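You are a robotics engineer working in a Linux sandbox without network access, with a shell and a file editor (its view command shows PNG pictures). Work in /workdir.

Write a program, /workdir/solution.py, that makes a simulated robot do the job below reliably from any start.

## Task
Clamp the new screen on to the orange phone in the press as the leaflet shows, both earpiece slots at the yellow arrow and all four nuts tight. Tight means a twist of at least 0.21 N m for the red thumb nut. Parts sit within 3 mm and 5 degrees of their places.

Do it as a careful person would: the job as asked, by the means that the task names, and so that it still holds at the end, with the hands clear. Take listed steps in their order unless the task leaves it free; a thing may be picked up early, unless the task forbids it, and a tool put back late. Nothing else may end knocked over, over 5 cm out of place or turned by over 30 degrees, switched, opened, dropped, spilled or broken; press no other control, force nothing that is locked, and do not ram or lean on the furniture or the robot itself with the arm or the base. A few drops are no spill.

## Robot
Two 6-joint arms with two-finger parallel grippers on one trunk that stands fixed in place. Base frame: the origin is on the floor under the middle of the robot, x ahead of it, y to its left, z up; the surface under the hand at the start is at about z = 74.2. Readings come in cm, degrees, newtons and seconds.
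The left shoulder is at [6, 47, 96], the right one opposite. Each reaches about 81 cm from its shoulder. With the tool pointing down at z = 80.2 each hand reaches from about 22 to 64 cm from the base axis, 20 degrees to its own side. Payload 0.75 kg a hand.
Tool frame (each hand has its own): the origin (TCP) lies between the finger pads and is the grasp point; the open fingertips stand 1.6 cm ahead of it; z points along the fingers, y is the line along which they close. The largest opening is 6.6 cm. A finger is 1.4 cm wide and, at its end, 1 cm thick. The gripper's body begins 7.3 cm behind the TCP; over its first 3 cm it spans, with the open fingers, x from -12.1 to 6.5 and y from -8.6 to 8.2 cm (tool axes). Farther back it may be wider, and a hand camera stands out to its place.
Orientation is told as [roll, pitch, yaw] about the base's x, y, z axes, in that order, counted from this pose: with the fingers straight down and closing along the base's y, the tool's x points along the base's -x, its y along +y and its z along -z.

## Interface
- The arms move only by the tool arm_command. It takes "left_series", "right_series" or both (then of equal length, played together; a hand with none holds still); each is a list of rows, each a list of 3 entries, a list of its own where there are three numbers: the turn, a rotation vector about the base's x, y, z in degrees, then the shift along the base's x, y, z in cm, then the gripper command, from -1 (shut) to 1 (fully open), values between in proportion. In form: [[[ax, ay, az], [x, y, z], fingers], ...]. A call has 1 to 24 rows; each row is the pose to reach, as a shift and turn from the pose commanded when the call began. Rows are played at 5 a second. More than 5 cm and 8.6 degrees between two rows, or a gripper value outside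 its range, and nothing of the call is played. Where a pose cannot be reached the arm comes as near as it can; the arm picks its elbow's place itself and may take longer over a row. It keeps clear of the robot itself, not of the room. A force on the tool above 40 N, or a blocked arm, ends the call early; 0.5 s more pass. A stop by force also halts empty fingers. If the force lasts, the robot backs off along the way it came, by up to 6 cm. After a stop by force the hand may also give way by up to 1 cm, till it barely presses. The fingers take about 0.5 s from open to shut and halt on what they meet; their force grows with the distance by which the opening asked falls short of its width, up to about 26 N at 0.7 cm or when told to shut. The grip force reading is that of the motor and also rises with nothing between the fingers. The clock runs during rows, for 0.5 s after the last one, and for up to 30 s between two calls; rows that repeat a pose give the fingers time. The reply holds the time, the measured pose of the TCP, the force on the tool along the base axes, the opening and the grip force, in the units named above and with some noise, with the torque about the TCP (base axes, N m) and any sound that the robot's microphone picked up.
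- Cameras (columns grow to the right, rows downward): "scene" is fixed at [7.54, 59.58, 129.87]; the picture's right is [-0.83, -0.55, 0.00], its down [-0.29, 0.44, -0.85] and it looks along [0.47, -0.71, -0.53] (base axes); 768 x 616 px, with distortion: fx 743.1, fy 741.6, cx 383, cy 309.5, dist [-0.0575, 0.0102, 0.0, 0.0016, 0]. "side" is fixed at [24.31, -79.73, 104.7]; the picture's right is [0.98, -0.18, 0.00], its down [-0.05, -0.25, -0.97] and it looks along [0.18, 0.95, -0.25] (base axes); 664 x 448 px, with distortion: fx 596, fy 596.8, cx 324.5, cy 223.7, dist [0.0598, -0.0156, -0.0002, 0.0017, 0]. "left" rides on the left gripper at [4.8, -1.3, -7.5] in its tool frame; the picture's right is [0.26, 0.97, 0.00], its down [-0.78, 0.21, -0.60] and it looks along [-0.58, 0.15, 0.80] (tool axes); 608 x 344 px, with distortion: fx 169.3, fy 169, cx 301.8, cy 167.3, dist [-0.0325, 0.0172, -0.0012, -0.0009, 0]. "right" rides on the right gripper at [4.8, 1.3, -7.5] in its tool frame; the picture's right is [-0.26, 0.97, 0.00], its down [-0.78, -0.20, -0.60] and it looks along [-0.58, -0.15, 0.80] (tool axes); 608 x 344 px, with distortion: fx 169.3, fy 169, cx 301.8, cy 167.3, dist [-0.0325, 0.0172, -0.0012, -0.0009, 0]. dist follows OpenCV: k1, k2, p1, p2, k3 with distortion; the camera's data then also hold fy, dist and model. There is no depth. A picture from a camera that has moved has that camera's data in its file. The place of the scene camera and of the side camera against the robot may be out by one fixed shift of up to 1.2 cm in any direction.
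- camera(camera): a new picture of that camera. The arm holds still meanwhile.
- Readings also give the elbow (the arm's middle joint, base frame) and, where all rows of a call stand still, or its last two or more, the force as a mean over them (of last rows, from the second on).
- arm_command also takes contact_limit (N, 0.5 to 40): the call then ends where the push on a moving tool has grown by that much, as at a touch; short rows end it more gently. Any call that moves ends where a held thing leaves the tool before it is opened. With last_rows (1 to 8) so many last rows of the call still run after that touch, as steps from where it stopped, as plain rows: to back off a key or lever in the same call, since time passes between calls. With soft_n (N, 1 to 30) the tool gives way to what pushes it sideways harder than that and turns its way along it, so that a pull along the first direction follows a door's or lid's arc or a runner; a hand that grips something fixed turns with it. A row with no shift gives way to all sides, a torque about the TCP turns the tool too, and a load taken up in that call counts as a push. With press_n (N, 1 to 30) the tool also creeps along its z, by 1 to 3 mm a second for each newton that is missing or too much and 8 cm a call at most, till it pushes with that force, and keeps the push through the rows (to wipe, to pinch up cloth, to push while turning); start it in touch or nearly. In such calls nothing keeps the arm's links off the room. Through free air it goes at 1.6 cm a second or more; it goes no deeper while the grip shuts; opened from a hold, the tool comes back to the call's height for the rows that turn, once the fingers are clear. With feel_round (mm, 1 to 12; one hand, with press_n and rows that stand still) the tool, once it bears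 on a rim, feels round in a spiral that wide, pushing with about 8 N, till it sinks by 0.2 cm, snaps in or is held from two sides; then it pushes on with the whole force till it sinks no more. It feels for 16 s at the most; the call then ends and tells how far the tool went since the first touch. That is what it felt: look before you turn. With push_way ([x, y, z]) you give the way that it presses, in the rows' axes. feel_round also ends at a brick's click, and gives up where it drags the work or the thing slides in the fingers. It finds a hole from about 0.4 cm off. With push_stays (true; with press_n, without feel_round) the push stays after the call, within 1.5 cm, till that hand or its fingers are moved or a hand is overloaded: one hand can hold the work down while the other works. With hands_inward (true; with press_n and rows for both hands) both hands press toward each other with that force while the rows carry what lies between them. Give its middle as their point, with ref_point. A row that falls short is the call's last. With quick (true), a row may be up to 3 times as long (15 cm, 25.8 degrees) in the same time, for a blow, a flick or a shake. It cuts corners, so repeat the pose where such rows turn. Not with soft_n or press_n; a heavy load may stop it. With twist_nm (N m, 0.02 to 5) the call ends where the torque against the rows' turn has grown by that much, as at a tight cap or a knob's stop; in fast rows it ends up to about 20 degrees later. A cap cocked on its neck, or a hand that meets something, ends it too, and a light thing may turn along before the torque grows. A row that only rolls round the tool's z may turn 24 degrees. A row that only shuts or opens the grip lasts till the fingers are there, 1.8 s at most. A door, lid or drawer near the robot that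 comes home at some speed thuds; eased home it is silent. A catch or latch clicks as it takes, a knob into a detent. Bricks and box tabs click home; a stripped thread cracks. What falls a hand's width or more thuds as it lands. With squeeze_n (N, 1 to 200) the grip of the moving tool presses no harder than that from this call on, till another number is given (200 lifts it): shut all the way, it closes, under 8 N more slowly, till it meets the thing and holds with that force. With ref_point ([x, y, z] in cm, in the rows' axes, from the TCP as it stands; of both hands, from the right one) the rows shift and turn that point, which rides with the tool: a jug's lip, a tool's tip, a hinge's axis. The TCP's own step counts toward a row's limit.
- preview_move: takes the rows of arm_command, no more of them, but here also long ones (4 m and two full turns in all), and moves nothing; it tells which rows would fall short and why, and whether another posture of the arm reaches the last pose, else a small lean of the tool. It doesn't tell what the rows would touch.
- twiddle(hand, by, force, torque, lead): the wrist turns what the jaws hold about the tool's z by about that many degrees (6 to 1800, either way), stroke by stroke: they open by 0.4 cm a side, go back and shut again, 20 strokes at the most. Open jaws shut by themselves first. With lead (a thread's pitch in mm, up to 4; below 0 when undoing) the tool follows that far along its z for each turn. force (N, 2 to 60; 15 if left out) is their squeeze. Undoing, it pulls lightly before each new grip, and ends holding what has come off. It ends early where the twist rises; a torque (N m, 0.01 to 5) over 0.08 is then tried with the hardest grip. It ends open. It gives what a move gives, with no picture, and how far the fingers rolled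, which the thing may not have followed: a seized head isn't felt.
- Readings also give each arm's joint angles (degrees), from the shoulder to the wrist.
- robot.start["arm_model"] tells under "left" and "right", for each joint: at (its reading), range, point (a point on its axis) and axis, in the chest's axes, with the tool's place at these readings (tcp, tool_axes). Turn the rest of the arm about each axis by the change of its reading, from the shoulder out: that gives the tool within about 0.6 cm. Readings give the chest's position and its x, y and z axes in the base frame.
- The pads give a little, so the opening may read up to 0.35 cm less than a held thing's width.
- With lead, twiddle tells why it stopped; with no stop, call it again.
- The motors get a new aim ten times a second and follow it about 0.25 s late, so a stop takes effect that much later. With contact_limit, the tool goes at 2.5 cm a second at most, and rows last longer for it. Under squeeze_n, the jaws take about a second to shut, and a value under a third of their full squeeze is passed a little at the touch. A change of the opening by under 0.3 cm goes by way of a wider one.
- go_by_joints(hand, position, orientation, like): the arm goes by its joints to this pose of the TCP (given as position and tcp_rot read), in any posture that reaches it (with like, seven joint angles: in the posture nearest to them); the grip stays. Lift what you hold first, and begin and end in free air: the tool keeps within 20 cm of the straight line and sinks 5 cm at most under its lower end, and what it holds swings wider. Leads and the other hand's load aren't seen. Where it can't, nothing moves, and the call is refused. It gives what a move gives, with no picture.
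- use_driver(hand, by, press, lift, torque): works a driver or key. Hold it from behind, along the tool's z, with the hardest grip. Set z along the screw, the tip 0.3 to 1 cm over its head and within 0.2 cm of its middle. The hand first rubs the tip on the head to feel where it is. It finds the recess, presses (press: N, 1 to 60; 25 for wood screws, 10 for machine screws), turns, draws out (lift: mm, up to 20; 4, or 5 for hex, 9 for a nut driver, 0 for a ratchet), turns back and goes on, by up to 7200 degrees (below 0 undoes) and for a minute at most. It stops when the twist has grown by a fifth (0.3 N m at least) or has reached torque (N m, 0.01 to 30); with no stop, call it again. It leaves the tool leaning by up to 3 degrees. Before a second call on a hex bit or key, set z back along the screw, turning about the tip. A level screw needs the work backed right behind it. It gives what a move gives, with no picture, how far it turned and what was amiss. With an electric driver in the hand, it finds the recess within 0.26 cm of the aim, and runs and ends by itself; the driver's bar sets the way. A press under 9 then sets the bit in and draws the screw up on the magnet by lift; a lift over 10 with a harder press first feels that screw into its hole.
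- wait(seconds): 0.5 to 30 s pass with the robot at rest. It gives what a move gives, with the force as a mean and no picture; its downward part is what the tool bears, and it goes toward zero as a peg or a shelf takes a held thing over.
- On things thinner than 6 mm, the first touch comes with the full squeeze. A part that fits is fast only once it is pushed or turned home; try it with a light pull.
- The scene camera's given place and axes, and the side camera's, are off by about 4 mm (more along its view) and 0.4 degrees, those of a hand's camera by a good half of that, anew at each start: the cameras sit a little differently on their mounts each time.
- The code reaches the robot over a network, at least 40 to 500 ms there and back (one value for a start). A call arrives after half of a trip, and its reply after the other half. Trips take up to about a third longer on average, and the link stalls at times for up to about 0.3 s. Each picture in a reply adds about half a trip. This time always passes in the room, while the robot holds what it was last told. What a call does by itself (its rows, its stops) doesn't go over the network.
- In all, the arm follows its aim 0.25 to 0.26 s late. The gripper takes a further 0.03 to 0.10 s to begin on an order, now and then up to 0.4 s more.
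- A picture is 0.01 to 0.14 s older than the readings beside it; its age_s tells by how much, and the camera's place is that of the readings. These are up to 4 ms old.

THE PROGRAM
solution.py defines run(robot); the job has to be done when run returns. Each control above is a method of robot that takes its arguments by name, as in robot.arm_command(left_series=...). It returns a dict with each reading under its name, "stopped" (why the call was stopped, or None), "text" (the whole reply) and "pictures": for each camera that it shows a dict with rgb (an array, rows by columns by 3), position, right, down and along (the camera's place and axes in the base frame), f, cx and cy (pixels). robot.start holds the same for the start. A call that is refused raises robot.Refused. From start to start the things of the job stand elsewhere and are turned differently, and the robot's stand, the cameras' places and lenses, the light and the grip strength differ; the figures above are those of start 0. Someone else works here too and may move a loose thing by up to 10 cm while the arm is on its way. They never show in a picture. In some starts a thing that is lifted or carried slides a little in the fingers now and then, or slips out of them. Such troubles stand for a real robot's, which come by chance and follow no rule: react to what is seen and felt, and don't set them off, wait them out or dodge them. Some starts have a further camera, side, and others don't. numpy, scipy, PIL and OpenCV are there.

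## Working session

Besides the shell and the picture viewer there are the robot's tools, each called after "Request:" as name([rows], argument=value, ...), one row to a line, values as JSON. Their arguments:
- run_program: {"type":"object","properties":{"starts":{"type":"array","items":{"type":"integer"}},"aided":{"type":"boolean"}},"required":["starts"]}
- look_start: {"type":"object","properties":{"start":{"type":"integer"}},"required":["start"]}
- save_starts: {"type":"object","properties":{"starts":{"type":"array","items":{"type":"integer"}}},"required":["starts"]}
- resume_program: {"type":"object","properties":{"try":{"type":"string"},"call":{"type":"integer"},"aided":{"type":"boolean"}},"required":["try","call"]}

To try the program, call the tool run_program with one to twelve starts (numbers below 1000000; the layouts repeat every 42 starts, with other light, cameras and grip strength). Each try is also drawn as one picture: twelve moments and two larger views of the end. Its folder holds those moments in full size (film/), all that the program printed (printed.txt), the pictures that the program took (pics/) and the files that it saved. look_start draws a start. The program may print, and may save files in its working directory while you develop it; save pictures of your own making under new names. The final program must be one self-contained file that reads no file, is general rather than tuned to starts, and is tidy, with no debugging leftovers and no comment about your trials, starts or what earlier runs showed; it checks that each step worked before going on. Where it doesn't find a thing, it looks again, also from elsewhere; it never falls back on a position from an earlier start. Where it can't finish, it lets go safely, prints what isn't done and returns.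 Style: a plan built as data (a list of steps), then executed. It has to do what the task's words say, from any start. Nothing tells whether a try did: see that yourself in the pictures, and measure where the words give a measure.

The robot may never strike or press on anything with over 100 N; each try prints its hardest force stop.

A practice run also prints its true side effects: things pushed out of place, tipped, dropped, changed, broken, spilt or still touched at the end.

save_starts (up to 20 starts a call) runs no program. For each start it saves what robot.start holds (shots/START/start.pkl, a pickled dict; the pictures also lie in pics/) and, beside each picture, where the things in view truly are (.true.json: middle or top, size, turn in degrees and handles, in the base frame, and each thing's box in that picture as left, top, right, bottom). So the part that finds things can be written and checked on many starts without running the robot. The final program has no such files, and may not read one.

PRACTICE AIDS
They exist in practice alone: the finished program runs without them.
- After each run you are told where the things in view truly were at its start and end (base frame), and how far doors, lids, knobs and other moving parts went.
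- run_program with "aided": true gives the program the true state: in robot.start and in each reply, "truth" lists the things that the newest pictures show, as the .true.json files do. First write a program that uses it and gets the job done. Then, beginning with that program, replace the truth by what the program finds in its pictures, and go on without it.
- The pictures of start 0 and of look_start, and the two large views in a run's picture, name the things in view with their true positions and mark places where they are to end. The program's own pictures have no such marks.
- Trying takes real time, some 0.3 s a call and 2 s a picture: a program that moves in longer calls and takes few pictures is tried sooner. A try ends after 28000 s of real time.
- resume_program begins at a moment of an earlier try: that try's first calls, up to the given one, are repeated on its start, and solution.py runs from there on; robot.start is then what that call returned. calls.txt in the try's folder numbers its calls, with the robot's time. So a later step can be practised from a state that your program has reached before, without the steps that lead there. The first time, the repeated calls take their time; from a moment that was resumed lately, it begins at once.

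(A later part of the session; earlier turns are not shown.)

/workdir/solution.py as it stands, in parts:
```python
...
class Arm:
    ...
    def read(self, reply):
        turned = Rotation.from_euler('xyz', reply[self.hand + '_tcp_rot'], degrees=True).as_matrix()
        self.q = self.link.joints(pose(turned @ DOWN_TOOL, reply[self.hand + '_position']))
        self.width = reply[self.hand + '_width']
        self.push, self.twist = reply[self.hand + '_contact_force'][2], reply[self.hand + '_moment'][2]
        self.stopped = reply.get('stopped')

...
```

View /workdir/runs/048_start1162/film.png

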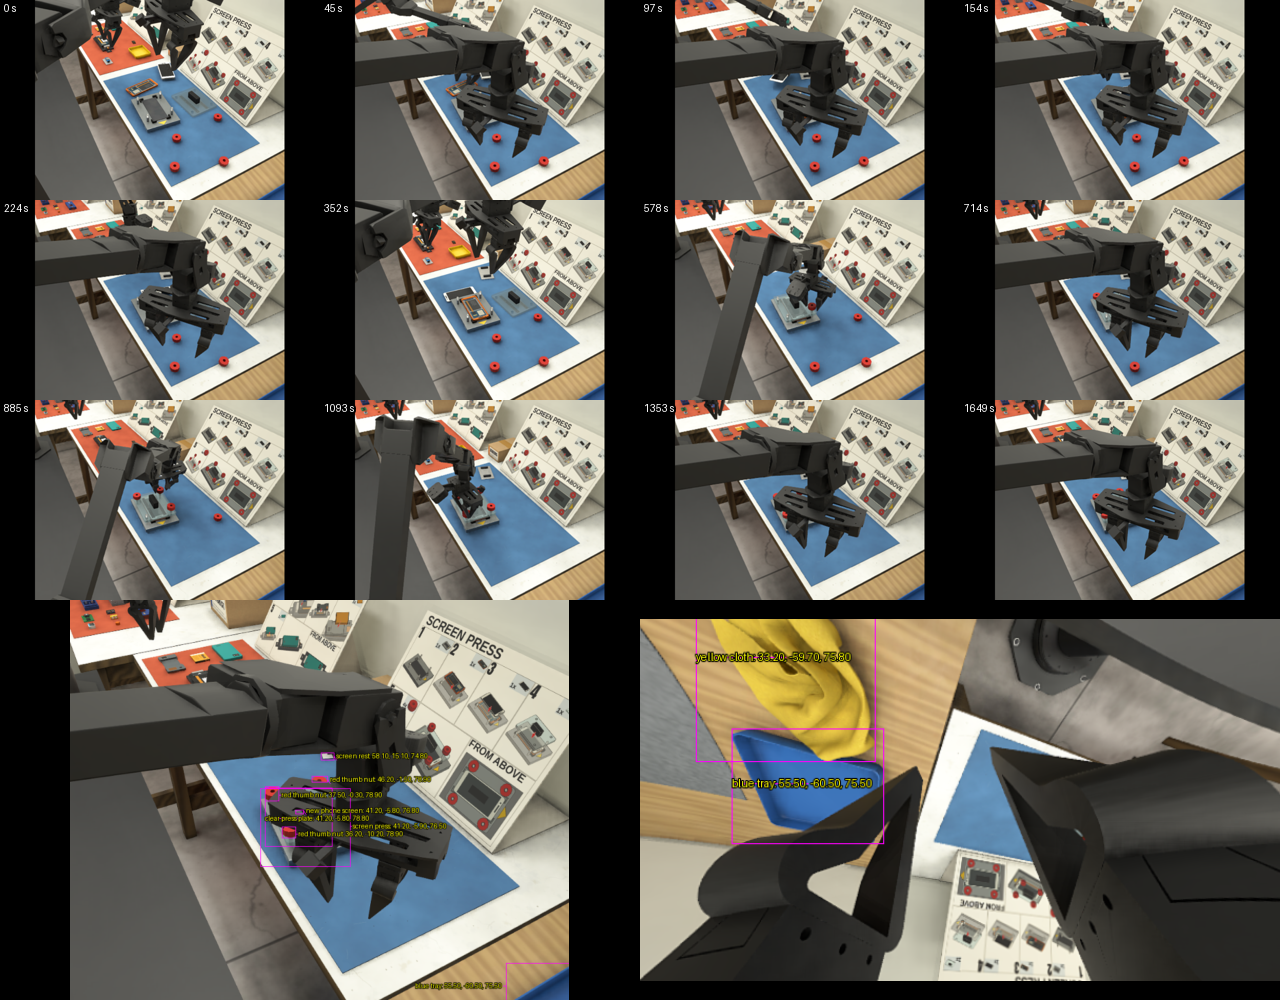

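Request:
run_program(starts=[1321,1374,1427,1480,1533,1586])

```text
start 1321: the program ran to its end; ended at 1105 s after 700 calls; force stops 1, the hardest at 40 N; side effects: none; picture: runs/049_start1321/film.png
truly, at the start (base frame, cm): screen press middle [39.7, 10.9, 76.5], turned -88.0 degrees; orange phone middle [41.4, 29.8, 74.6], turned -147.0 degrees; new phone screen middle [56.4, 29.0, 75.6], turned 66.0 degrees; clear press plate middle [56.0, 12.3, 76.0], turned -88.0 degrees; red thumb nut middle [44.0, -3.3, 75.0], turned 1.0 degrees; red thumb nut middle [52.9, -7.4, 75.0], turned 179.0 degrees; red thumb nut middle [43.7, -13.6, 75.0], turned 71.0 degrees; red thumb nut middle [38.0, -19.4, 74.8], turned -16.0 degrees; screen rest middle [56.4, 29.0, 74.8], turned -114.0 degrees; yellow cloth middle [33.2, -39.7, 75.8]; press leaflet middle [74.9, 14.0, 87.3], turned -90.0 degrees; new port board middle [39.0, 57.0, 75.6], turned 0.0 degrees
truly, at the end (base frame, cm): screen press middle [38.6, 11.3, 76.5], turned -91.0 degrees; orange phone middle [38.6, 11.2, 76.4], turned -91.0 degrees; new phone screen middle [38.6, 11.2, 76.8], turned -90.0 degrees; clear press plate middle [38.6, 11.2, 78.8], turned -90.0 degrees; red thumb nut middle [42.9, 6.2, 78.9], turned -109.0 degrees; red thumb nut middle [34.1, 6.3, 78.9], turned 32.0 degrees; red thumb nut middle [43.0, 16.2, 78.9], turned -1.0 degrees; red thumb nut middle [34.2, 16.3, 78.9], turned -114.0 degrees; yellow cloth middle [33.2, -39.7, 75.8]; new port board middle [39.0, 57.0, 75.6], turned 0.0 degrees; board rest middle [39.0, 57.0, 74.8], turned -90.0 degrees; blue tray middle [55.5, -40.5, 75.5], turned -90.0 degrees; screen rest middle [56.4,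 29.0, 74.8], turned -114.0 degrees; yellow scrap tray middle [55.5, 57.0, 75.1], turned -90.0 degrees
Done.

start 1374: the program ran to its end; ended at 1461 s after 776 calls; force stops 0; side effects: none; picture: runs/049_start1374/film.png
truly, at the start (base frame, cm): screen press middle [40.0, 13.0, 76.5], turned 82.0 degrees; orange phone middle [40.6, 27.4, 74.6], turned -176.0 degrees; new phone screen middle [53.3, 25.9, 75.6], turned 106.0 degrees; clear press plate middle [56.8, 10.5, 76.0], turned -90.0 degrees; red thumb nut middle [52.5, -3.1, 75.0], turned -132.0 degrees; red thumb nut middle [37.8, -12.5, 75.0], turned -58.0 degrees; red thumb nut middle [39.9, -7.0, 75.0], turned 177.0 degrees; red thumb nut middle [44.2, -14.3, 75.0], turned -7.0 degrees; screen rest middle [53.3, 25.9, 74.8], turned -74.0 degrees; new port board middle [39.0, 52.0, 75.6], turned 0.0 degrees; board rest middle [39.0, 52.0, 74.8], turned -90.0 degrees; press leaflet middle [74.5, 10.8, 87.3], turned -89.0 degrees
truly, at the end (base frame, cm): screen press middle [39.4, 13.7, 76.5], turned 79.0 degrees; orange phone middle [39.4, 13.7, 76.4], turned 79.0 degrees; new phone screen middle [39.4, 13.7, 76.8], turned 79.0 degrees; clear press plate middle [39.3, 13.6, 78.8], turned -101.0 degrees; red thumb nut middle [44.6, 17.7, 78.9], turned 107.0 degrees; red thumb nut middle [42.7, 7.9, 78.9], turned -7.0 degrees; red thumb nut middle [36.0, 19.4, 78.9], turned -24.0 degrees; red thumb nut middle [34.1, 9.6, 78.9], turned -158.0 degrees; yellow cloth middle [33.2, -44.7, 75.8]; new port board middle [39.0, 52.0, 75.6], turned 0.0 degrees; board rest middle [39.0, 52.0, 74.8], turned -90.0 degrees; blue tray middle [55.5, -45.5, 75.5], turned -90.0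 degrees; screen rest middle [53.2, 25.9, 74.8], turned -74.0 degrees; yellow scrap tray middle [55.5, 52.0, 75.1], turned -90.0 degrees; burnt port board middle [58.0, 65.0, 74.4], turned -10.0 degrees
tighten the nuts crosswise: the nut 1 is not where it was
tighten the nuts crosswise: the nut 1 is not where it was
tighten the nuts crosswise: the nut 1 is not where it was
Done.

start 1427: the program ran to its end; ended at 1166 s after 681 calls; force stops 0; side effects: none; picture: runs/049_start1427/film.png
truly, at the start (base frame, cm): screen press middle [38.8, -4.6, 76.5], turned -85.0 degrees; orange phone middle [36.9, 19.3, 74.6], turned 55.0 degrees; new phone screen middle [51.7, 14.0, 75.6], turned 69.0 degrees; clear press plate middle [56.0, -6.7, 76.0], turned -95.0 degrees; red thumb nut middle [39.6, -20.6, 75.0], turned -17.0 degrees; red thumb nut middle [36.6, -26.5, 75.0], turned 137.0 degrees; red thumb nut middle [55.2, -18.1, 75.0], turned 97.0 degrees; red thumb nut middle [43.0, -26.2, 75.0], turned -8.0 degrees; screen rest middle [51.7, 14.0, 74.8], turned -111.0 degrees; new port board middle [39.0, 37.0, 75.6], turned 0.0 degrees; board rest middle [39.0, 37.0, 74.8], turned -90.0 degrees; yellow cloth middle [33.2, -59.7, 75.8]; yellow scrap tray middle [55.5, 37.0, 75.1], turned -90.0 degrees; press leaflet middle [74.5, -10.7, 87.3], turned -90.0 degrees
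truly, at the end (base frame, cm): screen press middle [38.2, -4.4, 76.5], turned -85.0 degrees; orange phone middle [38.2, -4.4, 76.4], turned -85.0 degrees; new phone screen middle [38.2, -4.4, 76.8], turned -85.0 degrees; clear press plate middle [38.2, -4.4, 78.8], turned -85.0 degrees; red thumb nut middle [43.0, -9.0, 78.9], turned 163.0 degrees; red thumb nut middle [42.1, 1.0, 78.9], turned -114.0 degrees; red thumb nut middle [34.3, -9.8, 78.9], turned -100.0 degrees; red thumb nut middle [33.4, 0.2, 78.9], turned 6.0 degrees; new port board middle [39.0, 37.0, 75.6], turned 0.0 degrees; board rest middle [39.0, 37.0, 74.8], turned -90.0 degrees; yellow cloth middle [33.2, -59.7, 75.8]; yellow scrap tray middle [55.5, 37.0, 75.1], turned -90.0 degrees; blue tray middle [55.5, -60.5, 75.5], turned -90.0 degrees; screen rest middle [51.7, 14.0, 74.8], turned -111.0 degrees
Done.

start 1480: the program ran to its end; ended at 1317 s after 735 calls; force stops 1, the hardest at 40 N; side effects: none; picture: runs/049_start1480/film.png
truly, at the start (base frame, cm): screen press middle [41.5, -2.5, 76.5], turned -94.0 degrees; orange phone middle [40.5, 16.8, 74.6], turned -4.0 degrees; new phone screen middle [54.1, 17.5, 75.6], turned 74.0 degrees; clear press plate middle [55.7, -1.2, 76.0], turned -88.0 degrees; red thumb nut middle [45.3, -25.0, 75.0], turned -171.0 degrees; red thumb nut middle [40.2, -30.6, 74.8], turned -180.0 degrees; red thumb nut middle [45.0, -17.1, 75.0], turned -91.0 degrees; red thumb nut middle [52.7, -17.4, 75.0], turned -166.0 degrees; screen rest middle [54.1, 17.5, 74.8], turned -106.0 degrees; new port board middle [39.0, 42.0, 75.6], turned 0.0 degrees; board rest middle [39.0, 42.0, 74.8], turned -90.0 degrees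; yellow cloth middle [33.2, -54.7, 75.8]
truly, at the end (base frame, cm): screen press middle [40.7, -2.3, 76.5], turned -92.0 degrees; orange phone middle [40.7, -2.3, 76.4], turned -92.0 degrees; new phone screen middle [40.7, -2.3, 76.8], turned -92.0 degrees; clear press plate middle [40.8, -2.3, 78.8], turned -93.0 degrees; red thumb nut middle [44.9, -7.5, 78.9], turned -28.0 degrees; red thumb nut middle [36.5, 2.9, 78.9], turned 38.0 degrees; red thumb nut middle [45.3, 2.5, 78.9], turned -79.0 degrees; red thumb nut middle [36.1, -7.1, 78.9], turned 94.0 degrees; new port board middle [39.0, 42.0, 75.6], turned 0.0 degrees; board rest middle [39.0, 42.0, 74.8], turned -90.0 degrees; yellow cloth middle [33.2, -54.7, 75.8]; yellow scrap tray middle [55.5, 42.0, 75.1], turned -90.0 degrees; blue tray middle [55.5, -55.5, 75.5], turned -90.0 degrees; burnt port board middle [58.0, 55.0, 74.4], turned -10.0 degrees; screen rest middle [54.1, 17.5, 74.8], turned -106.0 degrees
tighten the nuts crosswise: the left arm was stopped: stopped in row 2 (left hand): the force on the tool passed its limit at 40 N (the readings are from after the stop); the commanded pose is now the measured one
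Done.

start 1533: the program ran to its end; ended at 1585 s after 974 calls; force stops 0; side effects: none; picture: runs/049_start1533/film.png
truly, at the start (base frame, cm): screen press middle [47.2, 0.7, 76.5], turned 1.0 degrees; orange phone middle [43.2, 29.2, 74.6], turned -55.0 degrees; new phone screen middle [57.2, 15.8, 75.6], turned 60.0 degrees; clear press plate middle [56.4, -15.7, 76.0], turned 83.0 degrees; red thumb nut middle [42.2, -12.9, 75.0], turned 12.0 degrees; red thumb nut middle [36.8, -25.1, 75.0], turned 21.0 degrees; red thumb nut middle [37.3, -14.5, 75.0], turned -99.0 degrees; red thumb nut middle [51.9, -28.3, 75.0], turned -56.0 degrees; screen rest middle [57.2, 15.8, 74.8], turned -120.0 degrees; new port board middle [39.0, 42.0, 75.6], turned 0.0 degrees; board rest middle [39.0, 42.0, 74.8], turned -90.0 degrees; yellow scrap tray middle [55.5, 42.0, 75.1], turned -90.0 degrees
truly, at the end (base frame, cm): screen press middle [46.5, 0.6, 76.5], turned 1.0 degrees; orange phone middle [46.5, 0.6, 76.4], turned 1.0 degrees; new phone screen middle [46.6, 0.6, 76.8], turned 1.0 degrees; clear press plate middle [46.5, 0.7, 78.8], turned 1.0 degrees; red thumb nut middle [51.6, -3.7, 78.9], turned -167.0 degrees; red thumb nut middle [41.4, 4.8, 78.9], turned -170.0 degrees; red thumb nut middle [51.4, 5.1, 78.9], turned 165.0 degrees; red thumb nut middle [41.6, -4.0, 78.9], turned 11.0 degrees; new port board middle [39.0, 42.0, 75.6], turned 0.0 degrees; board rest middle [39.0, 42.0, 74.8], turned -90.0 degrees; yellow cloth middle [33.2, -54.7, 75.8]; yellow scrap tray middle [55.5, 42.0, 75.1], turned -90.0 degrees; blue tray middle [55.5, -55.5, 75.5], turned -90.0 degrees; burnt port board middle [58.0, 55.0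, 74.4], turned -10.0 degrees; screen rest middle [57.2, 15.8, 74.8], turned -120.0 degrees
lay the phone in the press: the left arm was stopped: stopped in row 2 (left hand): the held thing left the tool; the commanded pose is now the measured one
Done.

start 1586: the program ran to its end; ended at 1228 s after 717 calls; force stops 0; side effects: none; picture: runs/049_start1586/film.png
truly, at the start (base frame, cm): screen press middle [40.4, 16.6, 76.5], turned -90.0 degrees; orange phone middle [40.9, 41.7, 74.6], turned -5.0 degrees; new phone screen middle [58.6, 28.8, 75.6], turned 101.0 degrees; clear press plate middle [57.2, 12.4, 76.0], turned -83.0 degrees; red thumb nut middle [45.1, -8.1, 75.0], turned 16.0 degrees; red thumb nut middle [51.3, -14.0, 75.0], turned -5.0 degrees; red thumb nut middle [41.5, 0.6, 75.0], turned -1.0 degrees; red thumb nut middle [39.0, -6.8, 75.0], turned 23.0 degrees; new port board middle [39.0, 52.0, 75.6], turned 0.0 degrees; board rest middle [39.0, 52.0, 74.8], turned -90.0 degrees; screen rest middle [58.6, 28.8, 74.8], turned -79.0 degrees; yellow scrap tray middle [55.5, 52.0, 75.1], turned -90.0 degrees; screen carton middle [75.0, 40.0, 77.0], turned -88.0 degrees; burnt port board middle [58.0, 65.0, 74.4], turned -10.0 degrees
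truly, at the end (base frame, cm): screen press middle [39.8, 16.9, 76.5], turned -90.0 degrees; orange phone middle [39.8, 16.9, 76.4], turned -90.0 degrees; new phone screen middle [39.8, 16.9, 76.8], turned -90.0 degrees; clear press plate middle [39.8, 16.9, 78.8], turned 91.0 degrees; red thumb nut middle [44.3, 21.9, 78.9], turned -103.0 degrees; red thumb nut middle [35.4, 11.9, 78.9], turned 71.0 degrees; red thumb nut middle [44.2, 11.9, 78.9], turned 26.0 degrees; red thumb nut middle [35.5, 21.9, 78.9], turned -134.0 degrees; yellow cloth middle [33.2, -44.7, 75.8]; new port board middle [39.0, 52.0, 75.6], turned 0.0 degrees; board rest middle [39.0, 52.0, 74.8], turned -90.0 degrees; blue tray middle [55.5, -45.5, 75.5], turned -90.0 degrees; yellow scrap tray middle [55.5, 52.0, 75.1], turned -90.0 degrees; screen rest middle [58.6, 28.8, 74.8], turned -79.0 degrees; burnt port board middle [58.0, 65.0, 74.4], turned -10.0 degrees
lay the plate on the screen: the left arm was stopped: stopped in row 1 (left hand): the held thing left the tool; the commanded pose is now the measured one
screw a nut on to stud 1: the nut 4 hangs too low in the fingers
recover: the nut 4 hangs too low in the fingers
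Done.
```

```bash
cd /workdir && cmp solution.py final_v2.py && echo same && wc -l solution.py && python -c "import ast;ast.parse(open('solution.py').read());print('parses')" && grep -nE "open\(|truth|pickle|imread|np\.load|imwrite|\.save\(" solution.py; ls -d */ | head -50; ls -d */*04[89]* 2>/dev/null
```

```text
same
2121 solution.py
parses
__pycache__/
pics/
runs/
shots/
src/
src_old1/
src_old2/
src_old3/
src_old4/
src_old5/
src_old6/
start0/
v/
runs/048_start1003
runs/048_start1056
runs/048_start1109
runs/048_start1162
runs/048_start1215
runs/048_start1268
runs/049_start1321
runs/049_start1374
runs/049_start1427
runs/049_start1480
runs/049_start1533
runs/049_start1586
```

```bash
cd /workdir/runs && for d in 048_* 049_*; do echo "=== $d"; cat $d/printed.txt | cut -c1-170 | head -40; done; ls 048_start1162
```

```text
=== 048_start1003
lay the screen on the phone: the screen cannot be seated as it is held
Done.
=== 048_start1056
screw a nut on to stud 1: the right arm was stopped: stopped in row 3 (right hand): the force on the tool passed its limit at 40 N (the readings are from after the stop);
Done.
=== 048_start1109
lay the screen on the phone: the screen cannot be seated as it is held
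Done.
=== 048_start1162
lay the screen on the phone: the left arm was stopped: stopped in row 4 (left hand): the held thing left the tool; the commanded pose is now the measured one
lay the screen on the phone: the left arm was stopped: stopped in row 14 (left hand): the held thing left the tool; the commanded pose is now the measured one
lay the screen on the phone: the screen is out of reach
lay the screen on the phone: the screen is out of reach
lay the screen on the phone: the screen is out of reach
lay the screen on the phone: the left arm was stopped: stopped in row 16 (left hand): the held thing left the tool; the commanded pose is now the measured one
screw a nut on to stud 1: the nut 4 is not in the hand
screw a nut on to stud 4: the right arm was stopped: stopped in row 9 (right hand): the held thing left the tool; the commanded pose is now the measured one
Done.
=== 048_start1215
Done.
=== 048_start1268
lay the screen on the phone: the screen is not where it was
Done.
=== 049_start1321
Done.
=== 049_start1374
tighten the nuts crosswise: the nut 1 is not where it was
tighten the nuts crosswise: the nut 1 is not where it was
tighten the nuts crosswise: the nut 1 is not where it was
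Done.
=== 049_start1427
Done.
=== 049_start1480
tighten the nuts crosswise: the left arm was stopped: stopped in row 2 (left hand): the force on the tool passed its limit at 40 N (the readings are from after the stop);
Done.
=== 049_start1533
lay the phone in the press: the left arm was stopped: stopped in row 2 (left hand): the held thing left the tool; the commanded pose is now the measured one
Done.
=== 049_start1586
lay the plate on the screen: the left arm was stopped: stopped in row 1 (left hand): the held thing left the tool; the commanded pose is now the measured one
screw a nut on to stud 1: the nut 4 hangs too low in the fingers
recover: the nut 4 hangs too low in the fingers
Done.
calls.txt
film
film.png
pics
printed.txt
solution.py
```

```bash
cd /workdir/runs && for d in 048_* 049_*; do cmp -s $d/solution.py ../solution.py && s=same || s=DIFF; echo "$d $s force-stops:$(grep -ci 'passed its limit' $d/calls.txt) left-tool:$(grep -ci 'left the tool' $d/calls.txt) thud:$(grep -ci 'thud' $d/calls.txt)"; done; head -5 049_start1321/calls.txt; grep -iE "stop|limit" 049_start1321/calls.txt | cut -c1-200 | head
```

```text
048_start1003 same force-stops:0 left-tool:0 thud:0
048_start1056 same force-stops:0 left-tool:0 thud:0
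048_start1109 same force-stops:0 left-tool:0 thud:0
048_start1162 same force-stops:0 left-tool:0 thud:0
048_start1215 same force-stops:0 left-tool:0 thud:0
048_start1268 same force-stops:0 left-tool:0 thud:0
049_start1321 same force-stops:0 left-tool:0 thud:0
049_start1374 same force-stops:0 left-tool:0 thud:0
049_start1427 same force-stops:0 left-tool:0 thud:0
049_start1480 same force-stops:0 left-tool:0 thud:0
049_start1533 same force-stops:0 left-tool:0 thud:0
049_start1586 same force-stops:0 left-tool:0 thud:0
1 0.2 s camera
2 8.5 s camera
3 12.1 s arm_command
4 13.9 s arm_command
5 14.0 s camera
```

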